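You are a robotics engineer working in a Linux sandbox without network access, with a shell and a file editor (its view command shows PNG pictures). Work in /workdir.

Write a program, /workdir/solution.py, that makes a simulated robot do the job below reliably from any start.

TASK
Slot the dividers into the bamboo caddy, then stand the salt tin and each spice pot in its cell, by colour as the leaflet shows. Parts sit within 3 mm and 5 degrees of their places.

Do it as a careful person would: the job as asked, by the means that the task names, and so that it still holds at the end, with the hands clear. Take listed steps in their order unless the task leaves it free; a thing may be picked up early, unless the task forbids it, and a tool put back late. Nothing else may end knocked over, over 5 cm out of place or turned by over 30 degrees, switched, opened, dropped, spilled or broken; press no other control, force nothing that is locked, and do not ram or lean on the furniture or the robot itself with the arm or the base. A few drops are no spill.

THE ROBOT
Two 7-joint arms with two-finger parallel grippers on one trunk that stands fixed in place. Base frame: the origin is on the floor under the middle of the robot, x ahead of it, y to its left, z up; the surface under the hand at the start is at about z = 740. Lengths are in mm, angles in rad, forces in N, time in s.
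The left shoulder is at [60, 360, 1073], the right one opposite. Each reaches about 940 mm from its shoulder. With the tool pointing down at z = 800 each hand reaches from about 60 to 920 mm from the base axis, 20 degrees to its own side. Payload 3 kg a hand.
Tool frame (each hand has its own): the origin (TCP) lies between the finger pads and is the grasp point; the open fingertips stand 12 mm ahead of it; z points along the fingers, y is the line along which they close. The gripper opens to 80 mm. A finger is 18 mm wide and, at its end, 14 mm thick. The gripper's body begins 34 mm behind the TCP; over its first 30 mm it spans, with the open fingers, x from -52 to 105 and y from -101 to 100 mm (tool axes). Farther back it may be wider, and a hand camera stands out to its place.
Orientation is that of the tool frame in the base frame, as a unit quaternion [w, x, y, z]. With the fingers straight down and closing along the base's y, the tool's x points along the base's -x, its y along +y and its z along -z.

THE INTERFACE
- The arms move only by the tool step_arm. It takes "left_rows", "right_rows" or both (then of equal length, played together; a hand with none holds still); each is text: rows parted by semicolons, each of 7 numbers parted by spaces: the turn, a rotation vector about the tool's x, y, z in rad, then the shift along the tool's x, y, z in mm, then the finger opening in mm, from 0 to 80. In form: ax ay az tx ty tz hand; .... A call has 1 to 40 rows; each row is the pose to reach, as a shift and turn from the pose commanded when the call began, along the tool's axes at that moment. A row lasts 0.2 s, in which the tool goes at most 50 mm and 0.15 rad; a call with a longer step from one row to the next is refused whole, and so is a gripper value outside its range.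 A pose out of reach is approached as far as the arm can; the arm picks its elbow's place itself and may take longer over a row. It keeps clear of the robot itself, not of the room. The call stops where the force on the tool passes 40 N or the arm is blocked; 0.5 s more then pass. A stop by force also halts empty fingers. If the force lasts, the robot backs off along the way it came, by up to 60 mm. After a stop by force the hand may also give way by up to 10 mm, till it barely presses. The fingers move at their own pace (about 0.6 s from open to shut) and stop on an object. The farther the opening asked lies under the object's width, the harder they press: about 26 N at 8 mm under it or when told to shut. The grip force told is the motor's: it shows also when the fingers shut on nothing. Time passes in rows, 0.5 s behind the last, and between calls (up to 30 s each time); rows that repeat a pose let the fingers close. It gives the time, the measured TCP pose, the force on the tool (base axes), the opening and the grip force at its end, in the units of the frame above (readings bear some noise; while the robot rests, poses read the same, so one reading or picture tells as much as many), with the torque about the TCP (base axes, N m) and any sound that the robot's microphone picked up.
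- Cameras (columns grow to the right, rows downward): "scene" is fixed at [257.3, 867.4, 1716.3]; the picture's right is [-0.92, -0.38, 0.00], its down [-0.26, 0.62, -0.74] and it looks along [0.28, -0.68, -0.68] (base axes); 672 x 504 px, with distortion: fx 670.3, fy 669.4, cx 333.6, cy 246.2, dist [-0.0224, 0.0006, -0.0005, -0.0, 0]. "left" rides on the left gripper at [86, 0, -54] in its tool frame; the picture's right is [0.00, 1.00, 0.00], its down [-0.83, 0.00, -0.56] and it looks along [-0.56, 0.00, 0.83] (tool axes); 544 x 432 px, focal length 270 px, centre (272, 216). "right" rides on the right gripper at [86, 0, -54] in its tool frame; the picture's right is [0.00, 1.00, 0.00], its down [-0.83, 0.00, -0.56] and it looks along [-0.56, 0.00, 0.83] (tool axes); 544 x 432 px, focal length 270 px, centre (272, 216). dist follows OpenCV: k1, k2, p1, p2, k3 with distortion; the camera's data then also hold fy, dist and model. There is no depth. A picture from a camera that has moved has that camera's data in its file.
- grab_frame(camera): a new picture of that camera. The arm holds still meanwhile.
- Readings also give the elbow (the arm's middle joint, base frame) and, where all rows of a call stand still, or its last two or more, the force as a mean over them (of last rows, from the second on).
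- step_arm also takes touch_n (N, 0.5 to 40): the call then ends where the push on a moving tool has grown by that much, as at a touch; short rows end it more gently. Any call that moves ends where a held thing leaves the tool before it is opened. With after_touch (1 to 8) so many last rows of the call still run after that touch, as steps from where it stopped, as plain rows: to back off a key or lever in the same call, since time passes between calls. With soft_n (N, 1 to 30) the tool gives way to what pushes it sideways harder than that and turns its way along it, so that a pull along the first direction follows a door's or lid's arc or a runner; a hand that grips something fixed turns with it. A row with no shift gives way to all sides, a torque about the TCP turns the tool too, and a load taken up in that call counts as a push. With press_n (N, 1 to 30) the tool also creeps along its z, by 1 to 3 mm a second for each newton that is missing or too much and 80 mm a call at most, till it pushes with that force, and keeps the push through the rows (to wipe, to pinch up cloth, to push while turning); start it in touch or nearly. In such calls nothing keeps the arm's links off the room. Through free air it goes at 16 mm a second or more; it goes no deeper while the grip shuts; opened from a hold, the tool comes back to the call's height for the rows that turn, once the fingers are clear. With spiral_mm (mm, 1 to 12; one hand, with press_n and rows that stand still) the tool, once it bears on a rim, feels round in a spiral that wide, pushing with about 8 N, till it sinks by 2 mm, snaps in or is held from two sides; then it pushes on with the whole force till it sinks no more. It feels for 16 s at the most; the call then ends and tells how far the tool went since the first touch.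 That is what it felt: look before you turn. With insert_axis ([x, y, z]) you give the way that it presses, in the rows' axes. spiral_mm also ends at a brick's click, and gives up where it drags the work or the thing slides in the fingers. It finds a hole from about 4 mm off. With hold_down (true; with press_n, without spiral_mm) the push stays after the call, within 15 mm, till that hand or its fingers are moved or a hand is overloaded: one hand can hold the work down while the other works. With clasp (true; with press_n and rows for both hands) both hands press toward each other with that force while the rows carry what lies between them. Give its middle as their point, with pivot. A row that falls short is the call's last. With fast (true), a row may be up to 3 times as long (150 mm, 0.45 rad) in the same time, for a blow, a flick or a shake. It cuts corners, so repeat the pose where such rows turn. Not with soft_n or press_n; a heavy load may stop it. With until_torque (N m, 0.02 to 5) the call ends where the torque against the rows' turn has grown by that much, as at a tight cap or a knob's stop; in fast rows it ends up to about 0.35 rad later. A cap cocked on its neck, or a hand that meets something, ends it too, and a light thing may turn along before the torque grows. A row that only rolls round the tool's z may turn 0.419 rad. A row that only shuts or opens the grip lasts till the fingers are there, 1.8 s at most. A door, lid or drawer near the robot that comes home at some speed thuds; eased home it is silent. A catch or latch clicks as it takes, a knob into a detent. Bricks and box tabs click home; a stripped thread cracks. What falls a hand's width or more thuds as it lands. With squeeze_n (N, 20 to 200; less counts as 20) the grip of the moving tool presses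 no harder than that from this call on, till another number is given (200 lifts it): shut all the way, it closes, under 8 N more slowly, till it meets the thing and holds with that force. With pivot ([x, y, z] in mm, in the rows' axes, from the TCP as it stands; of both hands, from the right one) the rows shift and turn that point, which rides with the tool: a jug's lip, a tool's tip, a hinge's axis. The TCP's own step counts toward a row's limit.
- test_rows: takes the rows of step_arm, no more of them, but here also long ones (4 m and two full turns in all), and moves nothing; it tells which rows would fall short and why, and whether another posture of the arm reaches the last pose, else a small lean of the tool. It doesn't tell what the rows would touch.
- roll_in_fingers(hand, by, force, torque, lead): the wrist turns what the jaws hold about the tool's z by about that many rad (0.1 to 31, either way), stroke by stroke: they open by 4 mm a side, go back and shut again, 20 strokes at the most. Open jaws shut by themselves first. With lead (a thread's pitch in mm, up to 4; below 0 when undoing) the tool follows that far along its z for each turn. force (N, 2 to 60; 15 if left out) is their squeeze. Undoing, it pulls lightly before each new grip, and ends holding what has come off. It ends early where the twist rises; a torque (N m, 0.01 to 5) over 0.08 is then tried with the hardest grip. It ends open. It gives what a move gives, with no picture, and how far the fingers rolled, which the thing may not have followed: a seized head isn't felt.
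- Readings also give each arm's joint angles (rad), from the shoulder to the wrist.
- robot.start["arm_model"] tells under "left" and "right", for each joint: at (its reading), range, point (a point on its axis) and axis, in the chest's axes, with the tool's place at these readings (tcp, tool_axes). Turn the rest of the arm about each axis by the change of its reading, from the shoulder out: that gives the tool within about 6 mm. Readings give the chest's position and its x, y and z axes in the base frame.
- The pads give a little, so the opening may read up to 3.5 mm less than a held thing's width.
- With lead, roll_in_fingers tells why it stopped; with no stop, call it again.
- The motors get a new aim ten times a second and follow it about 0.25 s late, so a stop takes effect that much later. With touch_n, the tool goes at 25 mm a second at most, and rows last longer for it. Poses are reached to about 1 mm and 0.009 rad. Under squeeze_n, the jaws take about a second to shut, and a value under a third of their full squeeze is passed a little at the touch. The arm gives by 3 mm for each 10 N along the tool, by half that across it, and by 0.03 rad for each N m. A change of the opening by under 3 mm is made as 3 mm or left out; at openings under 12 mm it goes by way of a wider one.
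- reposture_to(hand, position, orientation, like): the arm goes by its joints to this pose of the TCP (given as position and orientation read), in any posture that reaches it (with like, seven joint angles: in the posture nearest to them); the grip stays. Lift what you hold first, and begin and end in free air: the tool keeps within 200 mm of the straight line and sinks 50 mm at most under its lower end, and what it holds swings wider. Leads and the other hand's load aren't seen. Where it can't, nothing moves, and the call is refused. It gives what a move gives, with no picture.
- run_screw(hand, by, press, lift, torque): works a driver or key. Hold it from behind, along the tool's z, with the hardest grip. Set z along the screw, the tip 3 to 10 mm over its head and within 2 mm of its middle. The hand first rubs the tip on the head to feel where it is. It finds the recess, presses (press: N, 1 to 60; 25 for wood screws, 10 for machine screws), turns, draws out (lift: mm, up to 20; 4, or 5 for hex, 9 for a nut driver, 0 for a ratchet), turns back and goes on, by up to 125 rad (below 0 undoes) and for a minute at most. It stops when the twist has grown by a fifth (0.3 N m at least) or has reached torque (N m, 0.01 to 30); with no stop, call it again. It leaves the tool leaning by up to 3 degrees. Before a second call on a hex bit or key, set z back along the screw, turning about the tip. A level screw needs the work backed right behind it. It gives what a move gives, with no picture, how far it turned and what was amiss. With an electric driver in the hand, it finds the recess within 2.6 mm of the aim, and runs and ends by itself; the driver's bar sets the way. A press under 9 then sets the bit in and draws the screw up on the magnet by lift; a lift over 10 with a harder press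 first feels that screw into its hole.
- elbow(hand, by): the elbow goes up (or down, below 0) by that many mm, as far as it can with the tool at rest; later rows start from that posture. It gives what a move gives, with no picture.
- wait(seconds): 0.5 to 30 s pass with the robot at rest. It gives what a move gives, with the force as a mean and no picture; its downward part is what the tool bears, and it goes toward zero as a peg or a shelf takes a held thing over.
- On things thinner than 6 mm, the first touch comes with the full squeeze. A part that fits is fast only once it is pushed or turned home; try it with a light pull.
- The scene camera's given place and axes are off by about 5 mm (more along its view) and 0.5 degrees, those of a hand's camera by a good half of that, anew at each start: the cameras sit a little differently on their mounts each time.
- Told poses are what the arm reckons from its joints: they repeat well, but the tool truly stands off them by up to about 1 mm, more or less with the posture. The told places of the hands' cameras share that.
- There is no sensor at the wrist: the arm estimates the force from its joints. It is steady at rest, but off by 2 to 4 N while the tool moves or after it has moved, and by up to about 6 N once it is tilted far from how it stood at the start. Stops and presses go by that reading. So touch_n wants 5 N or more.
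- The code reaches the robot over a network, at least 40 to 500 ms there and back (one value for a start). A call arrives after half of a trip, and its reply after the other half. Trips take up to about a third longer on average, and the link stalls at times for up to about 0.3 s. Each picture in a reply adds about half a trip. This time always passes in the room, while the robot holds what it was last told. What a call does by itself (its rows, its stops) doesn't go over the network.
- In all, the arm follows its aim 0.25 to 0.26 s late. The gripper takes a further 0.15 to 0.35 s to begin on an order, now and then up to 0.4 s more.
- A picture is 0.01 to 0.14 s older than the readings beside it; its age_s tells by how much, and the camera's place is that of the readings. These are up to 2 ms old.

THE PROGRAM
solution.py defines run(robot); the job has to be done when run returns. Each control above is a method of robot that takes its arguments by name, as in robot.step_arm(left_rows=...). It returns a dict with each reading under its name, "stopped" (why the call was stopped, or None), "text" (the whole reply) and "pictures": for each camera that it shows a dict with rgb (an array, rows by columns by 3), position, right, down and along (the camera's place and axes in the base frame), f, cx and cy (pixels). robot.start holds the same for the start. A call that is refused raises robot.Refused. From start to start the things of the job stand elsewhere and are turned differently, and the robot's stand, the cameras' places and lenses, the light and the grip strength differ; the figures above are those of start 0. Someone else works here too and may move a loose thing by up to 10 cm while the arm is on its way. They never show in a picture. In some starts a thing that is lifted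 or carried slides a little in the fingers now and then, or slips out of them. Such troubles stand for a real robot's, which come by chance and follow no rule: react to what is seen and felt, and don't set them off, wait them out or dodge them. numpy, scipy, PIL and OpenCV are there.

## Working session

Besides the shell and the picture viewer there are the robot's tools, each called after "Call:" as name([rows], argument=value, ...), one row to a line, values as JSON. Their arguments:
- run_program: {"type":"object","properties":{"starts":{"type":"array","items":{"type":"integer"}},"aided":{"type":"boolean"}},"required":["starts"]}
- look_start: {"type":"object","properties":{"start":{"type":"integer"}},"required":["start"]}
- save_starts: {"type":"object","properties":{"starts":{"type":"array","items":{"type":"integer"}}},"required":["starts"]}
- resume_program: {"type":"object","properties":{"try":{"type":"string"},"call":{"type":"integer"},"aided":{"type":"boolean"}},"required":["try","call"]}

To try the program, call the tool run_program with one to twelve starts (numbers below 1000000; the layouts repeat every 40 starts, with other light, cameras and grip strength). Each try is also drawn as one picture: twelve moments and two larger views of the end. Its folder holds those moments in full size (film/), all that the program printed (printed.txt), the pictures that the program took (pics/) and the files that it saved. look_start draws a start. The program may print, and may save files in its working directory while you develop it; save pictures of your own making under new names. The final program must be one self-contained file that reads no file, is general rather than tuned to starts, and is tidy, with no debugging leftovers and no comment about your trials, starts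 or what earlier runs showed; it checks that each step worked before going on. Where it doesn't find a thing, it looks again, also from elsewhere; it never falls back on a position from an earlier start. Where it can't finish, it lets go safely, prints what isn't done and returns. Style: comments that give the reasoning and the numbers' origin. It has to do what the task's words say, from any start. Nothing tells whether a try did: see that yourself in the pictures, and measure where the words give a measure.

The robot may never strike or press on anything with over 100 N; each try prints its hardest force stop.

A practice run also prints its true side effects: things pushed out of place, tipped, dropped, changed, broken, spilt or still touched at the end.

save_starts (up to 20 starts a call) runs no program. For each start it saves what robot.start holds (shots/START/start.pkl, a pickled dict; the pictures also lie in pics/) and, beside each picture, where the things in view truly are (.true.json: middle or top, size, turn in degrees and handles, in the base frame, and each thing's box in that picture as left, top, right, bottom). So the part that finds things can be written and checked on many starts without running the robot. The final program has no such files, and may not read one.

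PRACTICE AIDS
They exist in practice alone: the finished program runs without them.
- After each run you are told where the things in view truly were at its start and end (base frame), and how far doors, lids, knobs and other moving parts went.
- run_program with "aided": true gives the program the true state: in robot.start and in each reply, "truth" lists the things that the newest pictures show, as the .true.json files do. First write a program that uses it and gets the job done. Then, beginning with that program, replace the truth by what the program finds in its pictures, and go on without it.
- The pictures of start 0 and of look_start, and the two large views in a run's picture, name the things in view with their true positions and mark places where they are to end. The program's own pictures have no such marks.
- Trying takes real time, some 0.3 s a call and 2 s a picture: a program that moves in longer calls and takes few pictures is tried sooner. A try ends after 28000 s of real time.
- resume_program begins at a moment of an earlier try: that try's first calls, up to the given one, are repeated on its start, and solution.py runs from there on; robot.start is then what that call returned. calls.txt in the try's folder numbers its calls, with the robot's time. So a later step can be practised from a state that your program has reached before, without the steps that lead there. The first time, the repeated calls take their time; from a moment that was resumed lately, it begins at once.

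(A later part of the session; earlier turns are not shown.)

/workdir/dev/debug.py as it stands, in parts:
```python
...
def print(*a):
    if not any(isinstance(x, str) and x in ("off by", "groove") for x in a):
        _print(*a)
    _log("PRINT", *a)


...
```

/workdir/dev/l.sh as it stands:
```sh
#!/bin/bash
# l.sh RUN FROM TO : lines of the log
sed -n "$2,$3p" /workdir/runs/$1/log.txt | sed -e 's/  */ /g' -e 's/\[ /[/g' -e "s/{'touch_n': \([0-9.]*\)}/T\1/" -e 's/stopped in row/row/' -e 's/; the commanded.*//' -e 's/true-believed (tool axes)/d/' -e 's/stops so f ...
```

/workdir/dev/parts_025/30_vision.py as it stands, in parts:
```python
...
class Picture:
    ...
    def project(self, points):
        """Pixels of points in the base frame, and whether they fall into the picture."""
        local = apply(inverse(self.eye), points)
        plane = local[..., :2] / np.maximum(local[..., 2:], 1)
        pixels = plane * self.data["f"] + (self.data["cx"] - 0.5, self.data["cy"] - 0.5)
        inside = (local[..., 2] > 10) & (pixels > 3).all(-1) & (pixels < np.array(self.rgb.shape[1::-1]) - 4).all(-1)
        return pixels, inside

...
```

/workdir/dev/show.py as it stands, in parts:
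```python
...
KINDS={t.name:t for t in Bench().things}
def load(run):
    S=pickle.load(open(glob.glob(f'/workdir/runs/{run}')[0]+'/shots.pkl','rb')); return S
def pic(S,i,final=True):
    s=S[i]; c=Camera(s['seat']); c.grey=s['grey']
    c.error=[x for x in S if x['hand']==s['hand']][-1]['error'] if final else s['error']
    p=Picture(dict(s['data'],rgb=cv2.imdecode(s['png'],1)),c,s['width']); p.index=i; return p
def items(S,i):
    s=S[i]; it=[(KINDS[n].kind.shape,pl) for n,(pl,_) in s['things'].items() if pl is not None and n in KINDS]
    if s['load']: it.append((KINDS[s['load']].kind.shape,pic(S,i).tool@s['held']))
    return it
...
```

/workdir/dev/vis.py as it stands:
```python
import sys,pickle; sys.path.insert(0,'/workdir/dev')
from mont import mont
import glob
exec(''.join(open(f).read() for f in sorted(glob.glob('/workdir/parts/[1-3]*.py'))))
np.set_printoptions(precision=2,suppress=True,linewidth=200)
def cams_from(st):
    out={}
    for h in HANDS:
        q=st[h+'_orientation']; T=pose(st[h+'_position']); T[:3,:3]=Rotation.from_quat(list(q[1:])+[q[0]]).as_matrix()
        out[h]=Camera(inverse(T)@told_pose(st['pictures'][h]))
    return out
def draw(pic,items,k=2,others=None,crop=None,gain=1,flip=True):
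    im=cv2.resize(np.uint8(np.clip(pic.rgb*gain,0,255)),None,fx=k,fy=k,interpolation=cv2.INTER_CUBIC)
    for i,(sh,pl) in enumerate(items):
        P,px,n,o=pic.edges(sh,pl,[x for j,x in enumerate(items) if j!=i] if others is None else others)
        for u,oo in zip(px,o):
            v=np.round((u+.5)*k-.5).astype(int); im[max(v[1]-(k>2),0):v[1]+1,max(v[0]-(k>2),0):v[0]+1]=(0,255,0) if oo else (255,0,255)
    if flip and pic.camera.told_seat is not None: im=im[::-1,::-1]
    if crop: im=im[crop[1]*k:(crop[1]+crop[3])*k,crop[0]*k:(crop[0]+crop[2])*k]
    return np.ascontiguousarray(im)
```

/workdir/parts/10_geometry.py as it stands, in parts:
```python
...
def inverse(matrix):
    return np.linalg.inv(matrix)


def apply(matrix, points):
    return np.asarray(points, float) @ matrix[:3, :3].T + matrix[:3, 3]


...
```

```bash
cd /workdir; cat > dev/t18.py <<'E'
import pickle, numpy as np, sys
np.set_printoptions(precision=2, suppress=True)
for s in (19,3,21,22,32):
    S = pickle.load(open(f"runs/028_start{s}/shots.pkl","rb"))
    out=[]
    for i,p in enumerate(S):
        if p["load"] and p["width"]>30:
            side = 1 if p["hand"]=="left" else -1
            out.append((p["call"], p["hand"][0], "nat" if np.sign(p["held"][1,2])==-side else "unnat"))
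    print(s,out[:14])
E
python dev/t18.py; grep -n "reposture [lr]" runs/028_start{19,3,21,22,32}/log.txt | cut -c1-200 | head -30; cat dev/x2.py
```

```text
19 [(129, 'l', 'unnat'), (157, 'l', 'unnat'), (185, 'l', 'unnat'), (219, 'l', 'unnat'), (247, 'l', 'unnat'), (275, 'l', 'unnat'), (309, 'l', 'unnat'), (337, 'l', 'unnat'), (365, 'l', 'unnat'), (399, 'l', 'unnat'), (427, 'l', 'unnat'), (455, 'l', 'unnat'), (490, 'l', 'unnat'), (588, 'r', 'unnat')]
3 [(60, 'l', 'unnat'), (88, 'l', 'unnat'), (116, 'l', 'unnat'), (150, 'l', 'unnat'), (178, 'l', 'unnat'), (220, 'l', 'unnat'), (248, 'l', 'unnat'), (276, 'l', 'unnat'), (310, 'l', 'unnat'), (339, 'l', 'unnat'), (367, 'l', 'unnat'), (401, 'l', 'unnat'), (429, 'l', 'unnat'), (458, 'l', 'unnat')]
21 [(61, 'l', 'unnat'), (91, 'l', 'unnat'), (122, 'l', 'unnat'), (175, 'l', 'unnat'), (205, 'l', 'unnat'), (235, 'l', 'unnat'), (272, 'l', 'unnat'), (303, 'l', 'unnat'), (333, 'l', 'unnat'), (369, 'l', 'unnat'), (399, 'l', 'unnat'), (429, 'l', 'unnat'), (466, 'l', 'unnat'), (497, 'l', 'unnat')]
22 [(54, 'l', 'nat'), (83, 'r', 'unnat'), (111, 'r', 'unnat'), (145, 'r', 'unnat'), (173, 'r', 'unnat'), (201, 'r', 'unnat'), (235, 'r', 'unnat'), (266, 'r', 'unnat'), (294, 'r', 'unnat'), (328, 'r', 'unnat'), (358, 'r', 'unnat'), (386, 'r', 'unnat'), (420, 'r', 'unnat'), (448, 'r', 'unnat')]
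32 [(295, 'l', 'nat')]
runs/028_start19/log.txt:1072:  #497 reposture l [450.0, 35.2, 1060.0] w 63.9 [0.504, -0.106, 0.185, 2.222, 0.024, 1.026, -0.131] elbow [93.9, 323.9, 1396.1] 
runs/028_start19/log.txt:1231:  #549 reposture l [450.2, 54.8, 1060.0] w 79.8 [0.564, -0.143, 0.098, 2.265, 0.016, 1.019, -0.126] elbow [86.0, 333.9, 1398.1] 
runs/028_start21/log.txt:346:  #150 reposture l [449.9, -54.5, 1059.8] w 79.8 [0.415, 0.08, 0.412, 2.005, -0.04, 1.063, -0.01] elbow [138.9, 289.0, 1382.2] 
runs/028_start21/log.txt:1189:  #534 reposture l [450.2, -54.3, 1060.1] w 63.9 [0.429, 0.079, 0.394, 2.007, -0.031, 1.061, -0.016] elbow [138.0, 289.0, 1381.9] 
runs/028_start22/log.txt:619:  #248 reposture r [482.7, -236.2, 1059.4] w 63.8 [0.548, -0.318, -0.25, 2.433, -0.096, 1.019, 0.077] elbow [51.3, -388.9, 1398.1] 
runs/028_start22/log.txt:838:  #341 reposture r [482.4, -238.8, 1059.6] w 63.8 [0.394, -0.311, -0.108, 2.436, -0.038, 1.019, 0.031] elbow [45.9, -375.0, 1399.0] 
runs/028_start22/log.txt:1120:  #461 reposture r [482.2, -236.8, 1060.1] w 63.8 [0.541, -0.319, -0.246, 2.435, -0.086, 1.021, 0.07] elbow [50.1, -389.0, 1398.1] 
runs/028_start22/log.txt:1370:  #564 reposture r [481.4, -237.3, 1059.4] w 63.8 [0.539, -0.319, -0.244, 2.435, -0.087, 1.023, 0.072] elbow [49.8, -388.8, 1397.9] 
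runs/028_start22/log.txt:1595:  #657 reposture r [481.4, -236.7, 1059.8] w 63.8 [0.546, -0.323, -0.248, 2.438, -0.094, 1.018, 0.072] elbow [50.2, -389.8, 1398.0] 
runs/028_start22/log.txt:1813:  #749 reposture r [482.6, -237.5, 1059.7] w 63.8 [0.541, -0.319, -0.248, 2.436, -0.087, 1.018, 0.068] elbow [49.9, -388.9, 1398.1] 
runs/028_start22/log.txt:2037:  #841 reposture r [483.5, -237.6, 1060.0] w 63.8 [0.539, -0.314, -0.246, 2.429, -0.087, 1.023, 0.068] elbow [52.0, -388.0, 1397.9] 
runs/028_start32/log.txt:129:  #57 reposture l [500.3, -49.8, 1029.7] w 38.9 [-0.557, 0.333, 1.147, 2.36, 2.204, 0.927, -1.286] elbow [215.1, 368.1, 1360.9] 
runs/028_start32/log.txt:144:  #69 reposture l [499.8, 200.0, 1060.3] w 49.0 [0.487, -0.223, -0.131, 2.347, -0.033, 1.021, -0.323] elbow [73.0, 365.0, 1399.1] 
runs/028_start32/log.txt:325:  #149 reposture l [500.1, -50.0, 1030.3] w 38.9 [-0.822, 1.398, 1.588, 2.314, 1.049, 0.133, -0.911] elbow [332.1, 532.0, 1128.9] 
runs/028_start32/log.txt:340:  #161 reposture l [500.2, 199.6, 1060.0] w 49.0 [0.459, -0.222, -0.105, 2.346, -0.028, 1.019, -0.328] elbow [73.1, 363.1, 1398.9] 
runs/028_start32/log.txt:719:  #306 reposture l [456.6, 81.4, 1060.0] w 63.7 [0.295, -0.183, 0.305, 2.299, 0.065, 1.018, -0.051] elbow [71.8, 329.9, 1398.2] 
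runs/028_start32/log.txt:773:  #324 reposture r [450.0, -430.8, 1060.4] w 29.9 [-0.176, -0.449, -0.002, 2.557, -0.005, 1.037, 0.061] elbow [-2.1, -348.9, 1393.0] 
runs/028_start32/log.txt:791:  #336 reposture r [500.2, 49.9, 1030.0] w 38.9 [-0.822, 1.381, 1.581, 2.311, 1.058, 0.154, -0.915] elbow [331.0, -530.9, 1134.1] 
runs/028_start32/log.txt:806:  #348 reposture r [500.1, -200.2, 1060.4] w 49.0 [0.469, -0.225, -0.113, 2.347, -0.035, 1.018, -0.325] elbow [73.0, -363.9, 1399.0] 

def run(robot):
    job = Job(robot)
    for A in job.arms:
        B = job.other(A)
        job.park(B)
        for nat in (1, -1):
            for x, y, z, yaw in ((500, -50, 1030, 90), (500, -50, 1030, 70), (520, -50, 1030, 50), (560, 30, 985, 90), (540, -60, 1060, 60))[:1 if nat == 1 else 9]:
                offer = hand_pose((x, y * A.side, z), -A.side * np.radians(yaw), -np.pi / 2, nat * A.side * np.pi / 2)
                aside = hand_pose((500, 200 * A.side, HIGH_Z), A.bearing(offer[:3, 3]))
                job.go(A, aside)
                try:
                    r = robot.reposture_to(hand=A.hand, position=offer[:3, 3].tolist(), like=A.easy_posture, orientation=np.roll(Rotation.from_matrix(offer[:3, :3]).as_quat(), 1).tolist())
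                    A._read(r); A.aim = A.tool
                    print(A.hand, nat, x, y, z, yaw, A.joints.round(2), r[A.hand + "_elbow"], A.reposture(aside))
                except robot.Refused as e:
                    print(A.hand, nat, x, y, z, yaw, "refused", str(e)[:150])
```

```bash
cd /workdir; n=$(grep -n "^HAND_OVER" runs/028_start22/log.txt | head -1 | cut -d: -f1); W=180 dev/l.sh 028_start22 $((n-22)) $((n+22)); echo; grep -n "STOP" runs/028_start22/log.txt | grep -v "changed by" | cut -c1-330
```

```text
 fit long None pics[14] S0.85 n332 moved [-0.1 0.25 0.1 ] [-0. 0.01 -0. ] err [0.25 -0.52 -0.64] dyaw 0.2 
 fit long walnut pics[14] S0.85 n332 moved [0.1 -0.25 0.1 ] [0. -0.01 -0. ] err [0.25 -0.52 -0.64] dyaw 0.2 
 fit long None pics[14] S0.85 n332 moved [0.1 -0.25 0.1 ] [0. -0.01 -0. ] err [0.25 -0.52 -0.64] dyaw 0.2 
 fit long walnut pics[14] S0.67 n256 moved [-0.05 -0.23 -0.06] [0.01 -0.02 0.01] err [0.2 -0.55 -0.67] dyaw 0.2 
 fit long None pics[14] S0.67 n256 moved [-0.05 -0.23 -0.06] [0.01 -0.02 0.01] err [0.2 -0.55 -0.67] dyaw 0.2 
 fit long walnut pics[14] S0.67 n256 moved [0.05 0.23 -0.06] [-0.01 0.02 0.01] err [0.2 -0.55 -0.67] dyaw 0.2 
 fit long None pics[14] S0.67 n256 moved [0.05 0.23 -0.06] [-0.01 0.02 0.01] err [0.2 -0.55 -0.67] dyaw 0.2 
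PICK long divider left 
GRASP long divider left 
 #44 t96.8 l n17 last[-0.162 0.12 1.87 -42.7 41.7 -1.37 49] [709.5, 331.5, 875.6] w 48.7 F [-0.4, 1.2, -0.1] q[-0.4 0.6 0.5 1.9 -0.5 0.6 -2.8] 
 #45 PIC 15 left 
 fit long walnut pics[15] S0.78 n300 moved [0.03 -0.24 0.36] [0.01 0.02 -0. ] err [0.2 -0.09 -0.73] dyaw 0.2 
 fit long None pics[15] S0.78 n300 moved [0.03 -0.24 0.36] [0.01 0.02 -0. ] err [0.2 -0.09 -0.73] dyaw 0.2 
 #46 t98.4 l n2 last[0 0 -0 -0.037 -0.44 -0.006 49] [709.5, 331.5, 875.6] w 48.7 F [-0.4, 1.2, -0.2] q[-0.4 0.6 0.5 1.9 -0.5 0.6 -2.8] 
 #47 t103.7 l n23 last[0 0 -0 -19.2 0 109 49] T7.0 [709.0, 331.8, 764.0] w 48.7 F [-0.2, 0.5, -0.1] q[-0.3 0.8 0.3 1.9 -0.6 0.4 -2.7] 
 #48 PIC 16 left 
 fit long walnut pics[16] S0.84 n168 moved [0. 0.07 -0.17] [0. 0.07 0.03] err [0.18 -0.28 -0.73] dyaw 0.3 
 fit long None pics[16] S0.84 n168 moved [0. 0.07 -0.17] [0. 0.07 0.03] err [0.18 -0.28 -0.73] dyaw 0.3 
 #49 t106.1 l n7 last[0 0 -0 -1.68 0 9.55 49] T7.0 [708.9, 332.0, 761.7] w 48.7 F [-1.6, 0.8, 3.2] q[-0.3 0.8 0.3 1.9 -0.6 0.4 -2.7] STOP row 6 (left hand) touch
 #50 t108.5 l n2 last[0 0 -0 0 -0 0 0] [708.9, 332.0, 761.8] w 38.0 F [-0.1, 0.9, 1.2] q[-0.3 0.8 0.3 1.9 -0.6 0.4 -2.7] 
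 #51 t111.0 l n9 last[0 0 -0 19.5 0.006 -113 0] [708.4, 331.3, 876.2] w 38.0 F [0.1, 0.4, 0.0] q[-0.4 0.6 0.5 2.0 -0.5 0.6 -2.8] 
PUT left
HAND_OVER left
REST_LOAD left
SET_DOWN left 
 #52 t116.1 l n21 last[0.463 0 -2.69 -238 469 -40.8 0] [476.9, -141.7, 875.3] w 38.0 F [-0.1, 0.8, -1.3] q[0.7 0.6 0.2 1.7 -0.1 1.0 0.5] 
 #53 t117.6 l n4 last[0.068 0.006 -0.39 2.12 -74.8 -1.14 0] [446.4, -210.4, 877.0] w 38.0 F [1.0, 0.3, 0.0] q[0.8 0.7 0.2 1.5 0.0 1.0 0.9] 
 #54 PIC 17 left held long divider: d [1.58 0.45 -7.82] tilt 69
 #55 t119.0 l n2 last[-0 0 -0 0 0 0 0] [446.4, -210.3, 876.9] w 38.0 F [1.1, 0.3, 0.0] q[0.8 0.7 0.2 1.5 0.0 1.0 0.9] 
 #56 t123.3 l n18 last[-0 -0 0 -15 0 86.9 0] T7.0 [446.0, -210.1, 789.1] w 38.0 F [0.1, 0.6, -0.4] q[0.8 0.9 0.2 1.5 -0.0 0.9 0.9] 
 #57 t128.0 l n20 last[-0 -0 0 -5.01 0 29 0] T7.0 [446.5, -210.3, 759.4] w 38.0 F [0.3, -0.1, -0.6] q[0.8 0.9 0.2 1.5 -0.0 0.8 0.9] 
LET_GO left 
 #58 t129.5 l n2 last[-0 -0 0 0 0 -0 64] [446.5, -210.1, 759.2] w 64.1 F [0.4, 0.2, -0.6] q[0.8 0.9 0.2 1.5 -0.0 0.8 0.9] 
 #59 t132.0 l n9 last[-0 -0 0 19.8 0 -115 64] [446.3, -209.9, 876.0] w 64.1 F [-0.1, 0.0, 0.2] q[0.8 0.7 0.2 1.5 0.0 1.0 0.9] 
LOOK_AGAIN 
 #60 t134.1 l n7 last[-0.048 -0.167 0.557 18.6 46.4 -120 64] [449.4, -163.6, 997.4] w 64.1 F [-0.8, -0.1, -0.1] q[0.7 0.4 0.3 1.7 -0.1 1.0 0.4] 
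 #61 PIC 18 left 
 #62 t137.9 l n14 last[0 0 1.57 -49.7 48.9 0 64] [517.0, -148.4, 997.5] w 64.1 F [0.6, 0.7, 0.1] q[0.5 0.5 0.5 1.6 -0.3 1.1 -1.1] 
 #63 PIC 19 left 
 fit caddy wood pics[18, 19] S0.94 n259 moved [-0.34 2.57 -0.21] [-0.02 0.07 0.11] err [1.84 -0.62 -0.61] dyaw 0.3 
 fit tin None pics[18, 19] S0.86 n6 moved [-2.15 -3.92 0.01] [0. -0. -1.65] err [0.98 1.94 -0.32] dyaw -2.2 
 fit pot black pics[18, 19] S0.77 n76 moved [3.13 -2.55 -0.18] [0.01 -0.04 -0. ] err [-0.25 -0.65 -0.31] dyaw -75.4 
 fit pot None pics[18, 19] S0.76 n75 moved [2.97 -2.54 -0.24] [0. -0.04 -0. ] err [-0.41 -0.65 -0.37] dyaw -75.4 
 fit pot blue pics[18, 19] S0.86 n150 moved [-0.55 0.17 -0.3 ] [0.02 -0.03 0. ] err [-0.27 -1.02 -0.62] dyaw 75.0 
 fit pot red pics[18, 19] S0.84 n160 moved [-0.47 0.3 -0.42] [0.01 -0.04 0. ] err [-0.35 -0.94 -0.78] dyaw -13.9 

1981:  #817 t1516.8 r n7 last[-0 -0 0 -0.014 0 9.8 49] {'touch_n': 7.0} [445.5, -210.6, 752.4] w 48.7 F [-1.6, 0.1, -0.1] q[0.8 0.4 -0.3 2.6 0.7 0.2 -0.1] STOP stopped in row 4 (right hand): the force on the tool passed its limit at 40 N (the readings are from after the stop); the commanded pose is now the measured one stops so 
```

```bash
cd /workdir; grep -n "PIC\|^PRINT\|DROPPED" runs/028_start32/log.txt | tail -60 | cut -c1-120 | head -30; cat dev/show.py
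```

```text
932:PICK short divider left 
935:  #407 PIC 109 left 
939:  #410 PIC 110 left 
948:DROPPED short divider [('long ', [811.0, 19.0, 766.0], 0, -87.0), ('cross', [815.0, -40.0, 766.0], 0, 3.0), ('cross'
949:PRINT Trying again: DROP short divider.
955:  #422 PIC 111 left 
957:  #424 PIC 112 left 
971:  #426 PIC 113 left 
979:PICK short divider left 
982:  #428 PIC 114 left 
986:PRINT Trying again: something is in the way of the short divider.
992:  #434 PIC 115 left 
994:  #436 PIC 116 left 
1010:  #438 PIC 117 left 
1018:PICK short divider left 
1021:  #440 PIC 118 left 
1025:PRINT Trying again: something is in the way of the short divider.
1031:  #446 PIC 119 left 
1033:  #448 PIC 120 left 
1049:  #450 PIC 121 left 
1058:PICK short divider left 
1061:  #452 PIC 122 left 
1065:PRINT Trying again: something is in the way of the short divider.
1071:  #458 PIC 123 left 
1073:  #460 PIC 124 left 
1089:  #462 PIC 125 left 
1098:PICK short divider left 
1101:  #464 PIC 126 left 
1105:PRINT Trying again: something is in the way of the short divider.
1111:  #470 PIC 127 left 
# show.py RUN idx... : montage of the program's pictures with the believed poses drawn in
exec(open('/workdir/dev/vis.py').read().replace('[1-3]*','[0-9]*'))
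KINDS={t.name:t for t in Bench().things}
def load(run):
    S=pickle.load(open(glob.glob(f'/workdir/runs/{run}')[0]+'/shots.pkl','rb')); return S
def pic(S,i,final=True):
    s=S[i]; c=Camera(s['seat']); c.grey=s['grey']
    c.error=[x for x in S if x['hand']==s['hand']][-1]['error'] if final else s['error']
    p=Picture(dict(s['data'],rgb=cv2.imdecode(s['png'],1)),c,s['width']); p.index=i; return p
def items(S,i):
    s=S[i]; it=[(KINDS[n].kind.shape,pl) for n,(pl,_) in s['things'].items() if pl is not None and n in KINDS]
    if s['load']: it.append((KINDS[s['load']].kind.shape,pic(S,i).tool@s['held']))
    return it
if __name__=='__main__':
    S=load(sys.argv[1]); a=[x for x in sys.argv[2:] if x.isdigit()]; plain='plain' in sys.argv
    k=2 if len(a)<=2 else 1
    ims=[]
    for i in map(int,a):
        im=draw(pic(S,i),[] if plain else items(S,i),k); cv2.putText(im,str(i),(5,425*k),0,.7,(255,255,0),2); ims.append(im)
    mont(ims,min(3,len(ims)) if k==1 else 1 if len(ims)==1 else 2,'/workdir/pics/m.png')
```

```bash
cd /workdir; python dev/show.py 028_start32 10 113 plain; W=170 dev/l.sh 028_start32 975 986
```

```text
 fit short walnut pics[113] S0.78 n126 moved [-0.37 -0.16 -0.22] [-0.02 -0.06 -0. ] err [0.29 0.57 -0.27] dyaw -0.5 
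 fit short None pics[113] S0.78 n126 moved [-0.36 -0.16 -0.22] [-0.02 -0.08 -0. ] err [0.29 0.58 -0.27] dyaw -0.4 
 fit short walnut pics[113] S0.74 n121 moved [0.44 0.16 -0.22] [0.02 -0.03 -0.01] err [0.25 0.57 -0.26] dyaw -0.5 
 fit short None pics[113] S0.74 n121 moved [0.44 0.16 -0.22] [0.02 -0.03 -0.01] err [0.25 0.58 -0.26] dyaw -0.5 
PICK short divider left 
GRASP short divider left 
 #427 t903.5 l n13 last[0.001 0.009 -1.26 -27.8 -8.21 8.23 49] [831.3, 289.8, 875.3] w 49.0 F [-1.9, 0.4, 1.1] q[0.7 1.1 -1.0 1.3 1.0 1.0 -0.4] 
 #428 PIC 114 left 
 fit short walnut pics[114] S0.99 n131 moved [0.49 0.01 -0.35] [-0.01 0.16 0.01] err [0.87 0.8 -0.26] dyaw -0.5 
 #429 t905.1 l n2 last[-0 -0 -0.003 -0.538 0.289 0.091 49] [831.2, 289.9, 875.3] w 49.0 F [-1.6, 0.3, 1.3] q[0.7 1.1 -1.0 1.3 1.0 1.0 -0.4] 
 #430 t910.7 l n23 last[0 0 -0 18.5 0 109 49] T7.0 [832.2, 290.1, 771.2] w 49.0 F [0.0, -0.3, 1.5] q[0.6 1.3 -0.9 1.2 1.1 0.9 -0.4] STOP row 23 (left hand) touch
PRINT Trying again: something is in the way of the short divider.
```

View /workdir/pics/m.png

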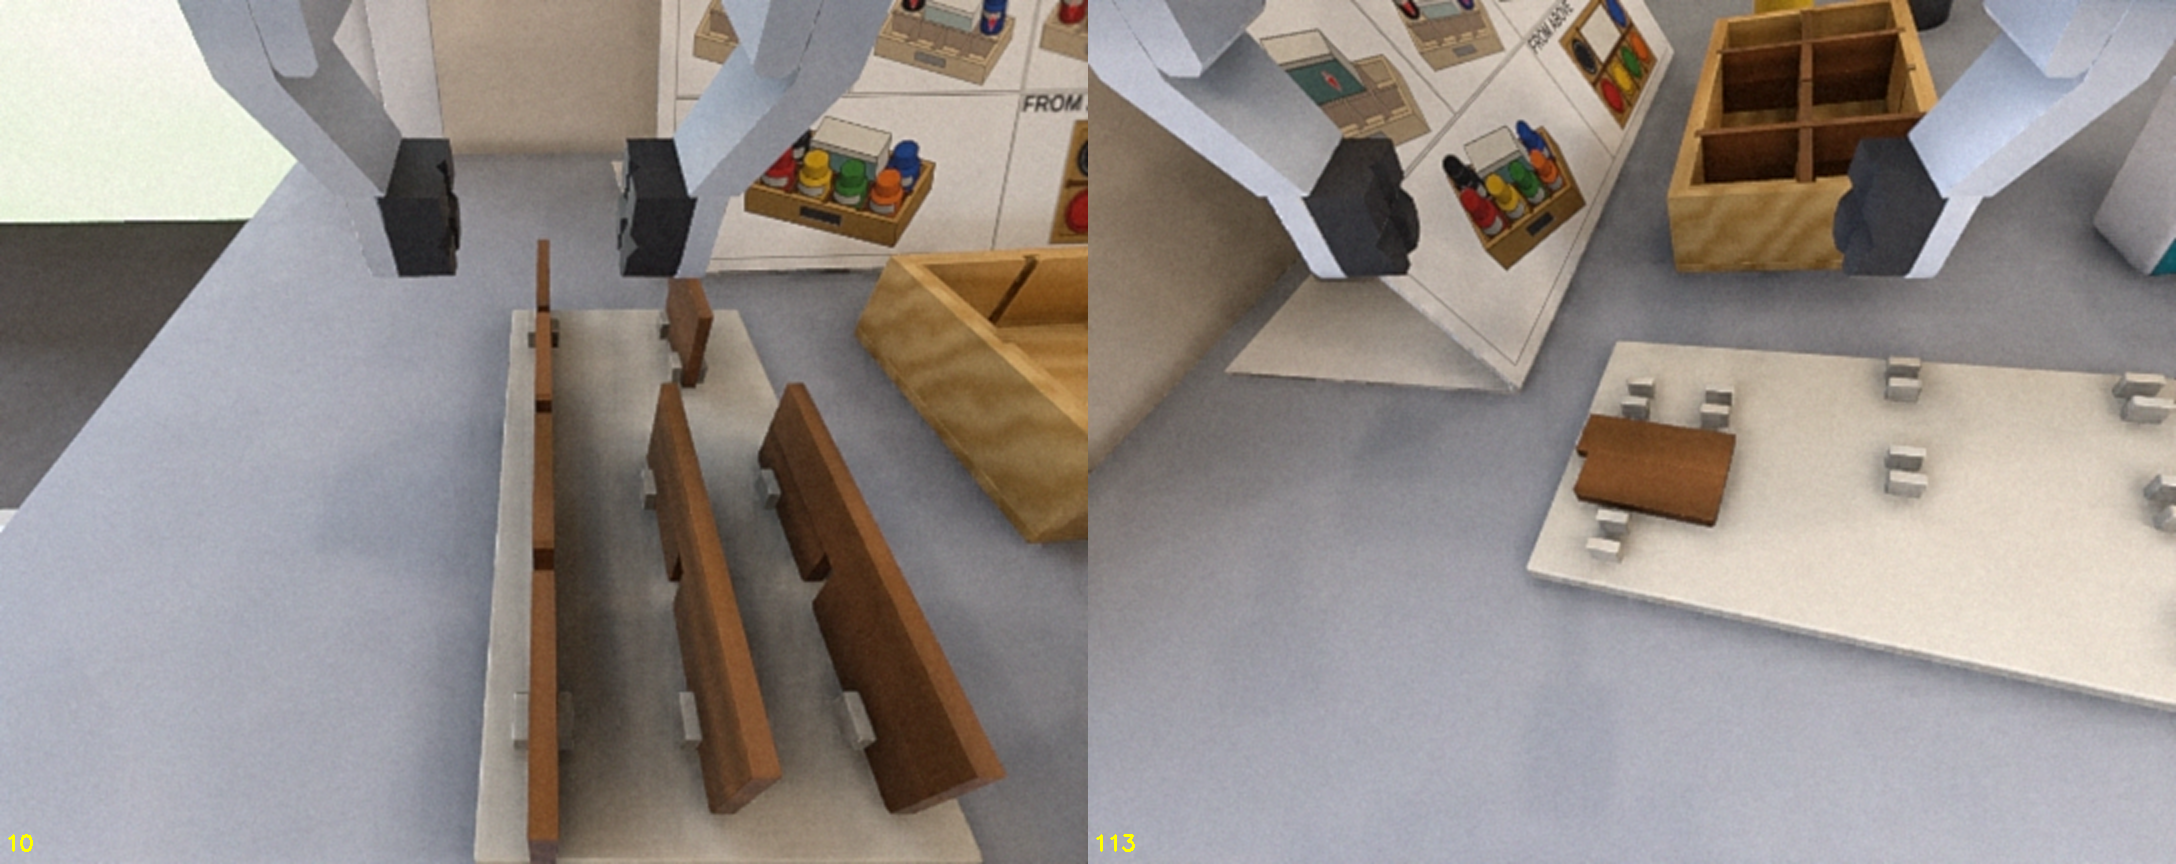

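```bash
cd /workdir; cat > dev/t19.py <<'E'
import sys
src=open('/workdir/dev/show.py').read().split("if __name__")[0]
exec(src)
S=load('028_start32')
p=pic(S,113)
orig={n:pl for n,(pl,_) in S[10]['things'].items() if 'divider' in n}
def back(p,uv,z):
    # numeric back-projection to height z
    from scipy.optimize import least_squares
    f=lambda xy: p.project(np.array([[xy[0],xy[1],z]]))[0][0]-uv
    return np.append(least_squares(f,(800,280)).x,z)
tops={'short':[(1640,382),(1634,401),(1719,390),(1716,408)],'long':[(1612,514),(1603,542)],'c':[(1903,360),(1903,382),(1905,452),(1907,476),(2140,377),(2147,401)]}
for z in (756,758,760):
    print('z',z)
    for k,v in tops.items():
        for uv in v:
            P=back(p,np.array([(uv[0]-1088)/2,uv[1]/2]),z)
            n=min(orig,key=lambda n: abs(apply(inverse(orig[n]),P)[1])+max(0,abs(apply(inverse(orig[n]),P)[0])-KINDS[n].kind.shape.size[0]/2))
            print('  ',n,apply(inverse(orig[n]),P).round(1))
for n in orig: print(n, apply(inverse(orig['long divider']),orig[n][:3,3]).round(1))
E
python dev/t19.py
```

```text
z 756
   long divider [ 92.  -19.3   8.3]
   long divider [ 92.1 -28.2   8.3]
   long divider [125.3 -17.4   8.3]
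   long divider [127.3 -26.    8.3]
   short divider [ 15.3 -24.3   8. ]
   short divider [ 15.6 -43.6   8. ]
   long divider [199.3  10.    8.3]
   long divider [205.9   0.3   8.3]
   long divider [231.3 -35.4   8.4]
   short divider [158.6  16.    8. ]
   long divider [328.8  24.2   8.3]
   long divider [346.6  13.3   8.4]
z 758
   long divider [ 91.3 -18.1  10.3]
   long divider [ 91.4 -27.   10.3]
   long divider [124.2 -16.3  10.3]
   long divider [126.2 -24.8  10.3]
   short divider [ 14.6 -22.3  10. ]
   short divider [ 14.8 -41.4  10. ]
   long divider [197.3  10.9  10.3]
   long divider [203.9   1.2  10.3]
   long divider [229.  -34.   10.4]
   short divider [156.2  17.5  10. ]
   long divider [325.4  24.8  10.3]
   long divider [342.9  14.   10.4]
z 760
   long divider [ 90.6 -16.9  12.3]
   long divider [ 90.7 -25.7  12.3]
   long divider [123.1 -15.1  12.3]
   long divider [125.1 -23.6  12.3]
   short divider [ 13.8 -20.4  12. ]
   short divider [ 14.  -39.2  12. ]
   long divider [195.4  11.7  12.3]
   long divider [201.9   2.1  12.3]
   long divider [226.7 -32.7  12.4]
   short divider [153.8  19.   12. ]
   long divider [321.9  25.5  12.3]
   long divider [339.3  14.8  12.4]
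long divider [-0.  0.  0.]
left cross divider [-50.4 -90.    0.3]
right cross divider [-50.3 -45.    0.1]
short divider [ 83.7 -67.1   0.4]
```

```bash
cd /workdir; cat > dev/t20.py <<'E'
import pickle,sys
S=pickle.load(open(f"runs/{sys.argv[1]}/shots.pkl","rb"))
last=None
for i,s in enumerate(S):
    for t in s['truth'] or ():
        if 'holder' in t['name']:
            k=(t['centre'],t['yaw'])
            if last is None or max(abs(a-b) for a,b in zip(k[0],last[0]))>1.5: print(i,s['call'],k,t['size']); last=k
E
python dev/t20.py 028_start32; n=$(grep -n "DROPPED right cross" runs/028_start32/log.txt | head -1 | cut -d: -f1); W=190 dev/l.sh 028_start32 $n $((n+260)) | grep -v "^ fit\|search" | head -90
```

```text
0 2 ([766.0, 276.0, 749.0], -92.0) [124.0, 240.0, 18.0]
19 72 ([767.0, 278.0, 749.0], -91.0) [124.0, 240.0, 18.0]
76 281 ([769.0, 278.0, 749.0], -91.0) [124.0, 240.0, 18.0]
127 470 ([771.0, 278.0, 749.0], -91.0) [124.0, 240.0, 18.0]
135 494 ([773.0, 278.0, 749.0], -91.0) [124.0, 240.0, 18.0]
DROPPED right cross divider [('long ', [811.0, 18.0, 766.0], 0, -87.0), ('cross', [678.0, 262.0, 758.0], 111, -3.0), ('cross', [808.0, 78.0, 766.0], 0, -177.0), ('short', [850.0, 254.0, 768.
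PRINT Trying again: DROP right cross divider.
RECOVER
 #222 t479.5 l n2 last[0 -0 0 0 0 0 0] [686.2, 279.6, 895.0] w 0.0 F [-1.3, 0.6, -0.1] q[0.9 0.5 -0.7 2.1 0.7 0.3 -0.4] 
 #223 t480.7 l n2 last[0 -0 0 0 0 0 0] [686.2, 279.6, 895.0] w 0.0 F [-1.2, 0.7, -0.3] q[0.9 0.5 -0.7 2.1 0.7 0.3 -0.4] 
LOOK_AGAIN 
 #224 t482.7 l n6 last[-0.042 0.348 -0.239 6.14 -11.9 -121 80] [638.9, 269.2, 1006.6] w 79.9 F [0.2, 0.0, -0.9] q[1.1 0.3 -1.1 2.0 0.4 1.0 0.1] 
 #225 PIC 58 left 
 #226 t486.8 l n14 last[0 0 1.57 -49.5 49.1 0 80] [676.5, 328.1, 1006.6] w 79.9 F [-0.8, 0.8, -1.0] q[0.8 0.4 -0.8 1.9 0.3 1.0 -1.5] 
 #227 PIC 59 left 
FACE_DIVIDER right cross divider
 #228 t491.5 l n5 last[-0 0 -0.024 -34 -11.9 132 80] [672.3, 292.4, 873.9] w 79.9 F [-1.1, 0.4, -0.2] q[0.7 0.6 -0.6 1.9 0.5 0.8 -1.5] 
 #229 PIC 60 left 
PICK right cross divider left 
GRASP right cross divider left 
 #230 t495.3 l n11 last[-0.001 -0.002 -1.28 -15.7 -48.3 -0.017 49] [628.9, 265.6, 874.6] w 49.0 F [-0.5, -0.7, 0.6] q[1.0 0.6 -0.9 2.1 0.7 0.8 -0.3] 
 #231 PIC 61 left 
 #232 t497.1 l n2 last[0 -0 0.001 -0.389 0.262 0.001 49] [628.8, 265.6, 874.6] w 49.0 F [-0.7, -0.9, 0.4] q[1.0 0.6 -0.9 2.1 0.7 0.8 -0.3] 
 #233 t502.5 l n23 last[0 -0 -0 0.239 0 112 49] T7.0 [629.5, 265.1, 763.3] w 49.0 F [0.0, -0.1, 0.7] q[0.9 0.8 -0.7 2.0 0.8 0.6 -0.4] 
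 #234 PIC 62 left 
 #235 t505.2 l n7 last[0 -0 -0 0.022 0 10.1 49] T7.0 [629.4, 265.6, 752.4] w 49.0 F [-0.8, -1.1, 0.0] q[0.8 0.8 -0.7 2.0 0.9 0.6 -0.4] 
 #236 t506.8 l n2 last[0 -0 -0 0 0 0 0] [630.4, 264.7, 756.3] w 15.8 F [-1.7, -0.9, 6.9] q[0.9 0.8 -0.7 2.0 0.9 0.6 -0.4] 
 #237 t508.9 l n2 last[-0 0 -0 0 0 0 49] [630.5, 264.6, 756.5] w 49.0 F [-1.3, -1.0, 0.0] q[0.9 0.8 -0.7 2.0 0.9 0.6 -0.4] 
PRINT Trying again: the grip on the right cross divider is wrong.
RECOVER
 #238 t510.1 l n2 last[-0 0 -0 0 0 0 49] [630.5, 264.5, 756.5] w 49.0 F [-1.6, -1.1, 0.0] q[0.9 0.8 -0.7 2.0 0.9 0.6 -0.4] 
 #239 t512.6 l n9 last[-0 0 -0 -0.471 0.012 -118 49] [630.2, 265.8, 870.2] w 49.0 F [-0.4, -1.0, -0.8] q[1.0 0.6 -0.9 2.1 0.6 0.8 -0.3] 
LOOK_AGAIN 
 #240 t514.8 l n7 last[-0.002 0.004 -0.233 47.1 -12.6 -136 80] [582.3, 255.7, 1006.2] w 79.9 F [-0.1, 0.0, 0.3] q[1.6 0.2 -1.4 2.2 0.2 0.9 0.2] 
 #241 PIC 63 left 
 #242 t518.9 l n14 last[0 0 1.57 -49.5 49.1 0 80] [621.3, 312.8, 1006.4] w 79.9 F [-0.6, -1.1, 0.6] q[1.1 0.2 -1.0 2.1 0.2 1.0 -1.5] 
 #243 PIC 64 left 
FACE_DIVIDER right cross divider
 #244 t522.0 l n5 last[-0 0 -0.133 -30.7 49 132 80] [674.4, 291.4, 873.6] w 79.9 F [0.0, -0.4, -0.6] q[0.8 0.6 -0.8 1.9 0.6 0.8 -1.5] 
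 #245 PIC 65 left 
PICK right cross divider left 
GRASP right cross divider left 
 #246 t526.3 l n13 last[-0.114 -0.15 -1.29 -16.2 -48.7 -1.39 49] [633.5, 261.4, 875.8] w 49.0 F [0.2, -0.2, -0.5] q[1.2 0.6 -1.0 2.2 0.9 0.6 -0.4] 
 #247 PIC 66 left 
 #248 t528.0 l n2 last[0 -0 0.003 -0.265 0.232 0.047 49] [633.6, 261.3, 875.9] w 49.0 F [0.2, -0.2, -0.2] q[1.2 0.6 -1.0 2.2 0.9 0.6 -0.4] 
 #249 t533.4 l n23 last[-0 0 -0 19.5 0 110 49] T7.0 [633.9, 261.4, 764.5] w 49.0 F [-1.0, -0.2, -0.8] q[1.0 0.8 -0.7 2.1 1.1 0.5 -0.5] 
 #250 PIC 67 left 
 #251 t536.1 l n7 last[-0 0 -0 1.73 -0 9.75 49] T7.0 [633.9, 261.8, 754.8] w 49.0 F [-0.5, 1.4, 1.4] q[1.0 0.8 -0.7 2.1 1.1 0.5 -0.5] 
 #252 t537.9 l n2 last[-0 0 -0 0 -0 0 0] [633.9, 261.5, 756.0] w 15.1 F [-1.1, 0.3, 4.9] q[1.0 0.8 -0.7 2.1 1.1 0.5 -0.5] 
 #253 t540.1 l n2 last[-0 0 -0 0 -0 0 49] [633.8, 261.7, 756.1] w 49.3 F [0.3, 0.6, 0.6] q[1.0 0.8 -0.7 2.1 1.1 0.5 -0.5] 
PRINT Trying again: the grip on the right cross divider is wrong.
RECOVER
 #254 t541.3 l n2 last[-0 0 -0 0 -0 0 49] [633.8, 261.7, 756.1] w 49.3 F [0.3, 0.7, 0.6] q[1.0 0.8 -0.7 2.1 1.1 0.5 -0.5] 
 #255 t544.1 l n10 last[-0 0 -0 -21.2 -0 -119 49] [634.0, 261.5, 876.2] w 49.3 F [-1.5, 0.9, 0.0] q[1.2 0.6 -1.0 2.2 0.9 0.6 -0.4] 
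LOOK_AGAIN 
 #256 t545.9 l n5 last[-0.012 0.176 -0.14 25.9 -6.42 -137 80] [585.1, 252.9, 1006.3] w 79.9 F [0.1, 0.3, -2.3] q[1.6 0.4 -1.5 2.2 0.5 1.0 0.0] 
 #257 PIC 68 left 
 #258 t550.0 l n14 last[0 0 1.57 -49.5 49.1 0 80] [624.9, 309.9, 1006.4] w 79.9 F [-1.3, -0.6, 1.0] q[1.1 0.3 -1.1 2.1 0.3 1.0 -1.5] 
 #259 PIC 69 left 
FACE_DIVIDER right cross divider
 #260 t552.9 l n5 last[-0 -0 -0.197 -26.6 52 132 80] [680.3, 293.6, 874.4] w 79.9 F [-0.2, -0.2, -0.6] q[0.9 0.7 -0.8 1.9 0.7 0.9 -1.5] 
 #261 PIC 70 left 
PICK right cross divider left 
GRASP right cross divider left 
 #262 t556.8 l n12 last[0.001 0.001 -1.31 -25.3 -18 -0.015 49] [672.7, 263.2, 874.6] w 49.0 F [0.3, 0.9, 0.5] q[1.1 0.8 -1.0 1.9 0.8 1.0 -0.2] 
 #263 PIC 71 left 
 #264 t558.4 l n2 last[0 -0 -0.001 -0.248 0.192 -0 49] [672.8, 263.2, 874.7] w 49.0 F [0.2, 0.9, 0.9] q[1.1 0.8 -1.0 1.9 0.8 1.0 -0.2] 
 #265 t563.9 l n23 last[-0 -0 0 -0.154 0 111 49] T7.0 [673.3, 263.4, 770.2] w 49.0 F [-1.2, 0.8, 0.8] q[0.9 1.0 -0.8 1.8 1.0 0.8 -0.3] STOP row 23 (left hand) touch
PRINT Trying again: something is in the way of the right cross divider.
RECOVER
 #266 t565.1 l n2 last[-0 -0 0 0 0 0 49] [673.4, 263.5, 770.2] w 49.0 F [-1.4, 0.6, 1.0] q[0.9 1.0 -0.8 1.8 1.0 0.8 -0.3] 
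 #267 t567.5 l n8 last[-0 -0 0 0 0 -104 49] [673.1, 263.5, 874.1] w 49.0 F [-0.2, 0.6, -0.4] q[1.1 0.8 -1.0 1.9 0.8 0.9 -0.2] 
LOOK_AGAIN 
 #268 t569.3 l n5 last[0 -0 -0.077 49.1 -3.58 -132 80] [625.4, 253.5, 1005.8] w 79.9 F [0.1, 0.9, -0.3] q[1.4 0.6 -1.4 2.0 0.6 1.1 -0.0] 
 #269 PIC 72 left 
 #270 t573.4 l n14 last[0 0 1.57 -49.5 49.1 0 80] [664.5, 311.7, 1006.4] w 79.9 F [-1.9, 0.3, 0.9] q[1.0 0.4 -1.0 1.9 0.4 1.0 -1.6] 
 #271 PIC 73 left 
FACE_DIVIDER right cross divider
 #272 t576.3 l n5 last[-0 0 -0.172 -21.8 13.9 132 80] [681.8, 293.7, 873.9] w 79.9 F [-1.2, 0.9, 0.6] q[0.9 0.7 -0.8 1.9 0.7 0.9 -1.5] 
 #273 PIC 74 left 
PICK right cross divider left 
GRASP right cross divider left 
 #274 t580.2 l n12 last[-0.001 -0.001 -1.31 -25.5 -17.9 -0.011 49] [674.1, 262.7, 874.1] w 49.0 F [0.1, -0.4, -0.1] q[1.1 0.8 -1.0 1.9 0.9 1.0 -0.3] 
 #275 PIC 75 left 
 #276 t581.9 l n2 last[0 0 0.002 -0.211 0.437 0 49] [674.1, 262.8, 874.1] w 49.0 F [0.0, -0.4, 0.1] q[1.1 0.8 -1.0 1.9 0.9 1.0 -0.3] 
 #277 t587.3 l n23 last[-0 -0 -0 0.134 -0 111 49] T7.0 [674.1, 263.1, 770.4] w 49.0 F [-0.2, -0.6, 1.1] q[0.9 1.0 -0.8 1.8 1.0 0.8 -0.3] STOP row 23 (left hand) touch
PRINT Trying again: something is in the way of the right cross divider.
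RECOVER
 #278 t588.5 l n2 last[-0 0 -0 0 0 0 49] [674.1, 263.1, 770.5] w 49.0 F [-0.6, -0.8, 1.5] q[0.9 1.0 -0.8 1.8 1.0 0.8 -0.3] 
 #279 t590.9 l n8 last[-0 0 -0 0.186 0.425 -104 49] [674.2, 263.4, 874.6] w 49.0 F [-0.3, -0.9, -1.2] q[1.1 0.8 -1.0 1.9 0.8 1.0 -0.3] 
LOOK_AGAIN 
 #280 t593.7 l n7 last[0.004 -0.002 -0.089 49.3 -3.62 -132 80] [626.1, 254.6, 1006.0] w 79.9 F [0.4, -0.6, 0.0] q[1.4 0.6 -1.4 2.0 0.6 1.1 -0.1] 
 #281 PIC 76 left 
 #282 t597.7 l n14 last[0 0 1.57 -49.5 49.1 0 80] [665.0, 312.4, 1006.2] w 79.9 F [-0.3, 0.1, -0.5] q[1.0 0.4 -1.0 1.9 0.4 1.0 -1.6] 
 #283 PIC 77 left 
```

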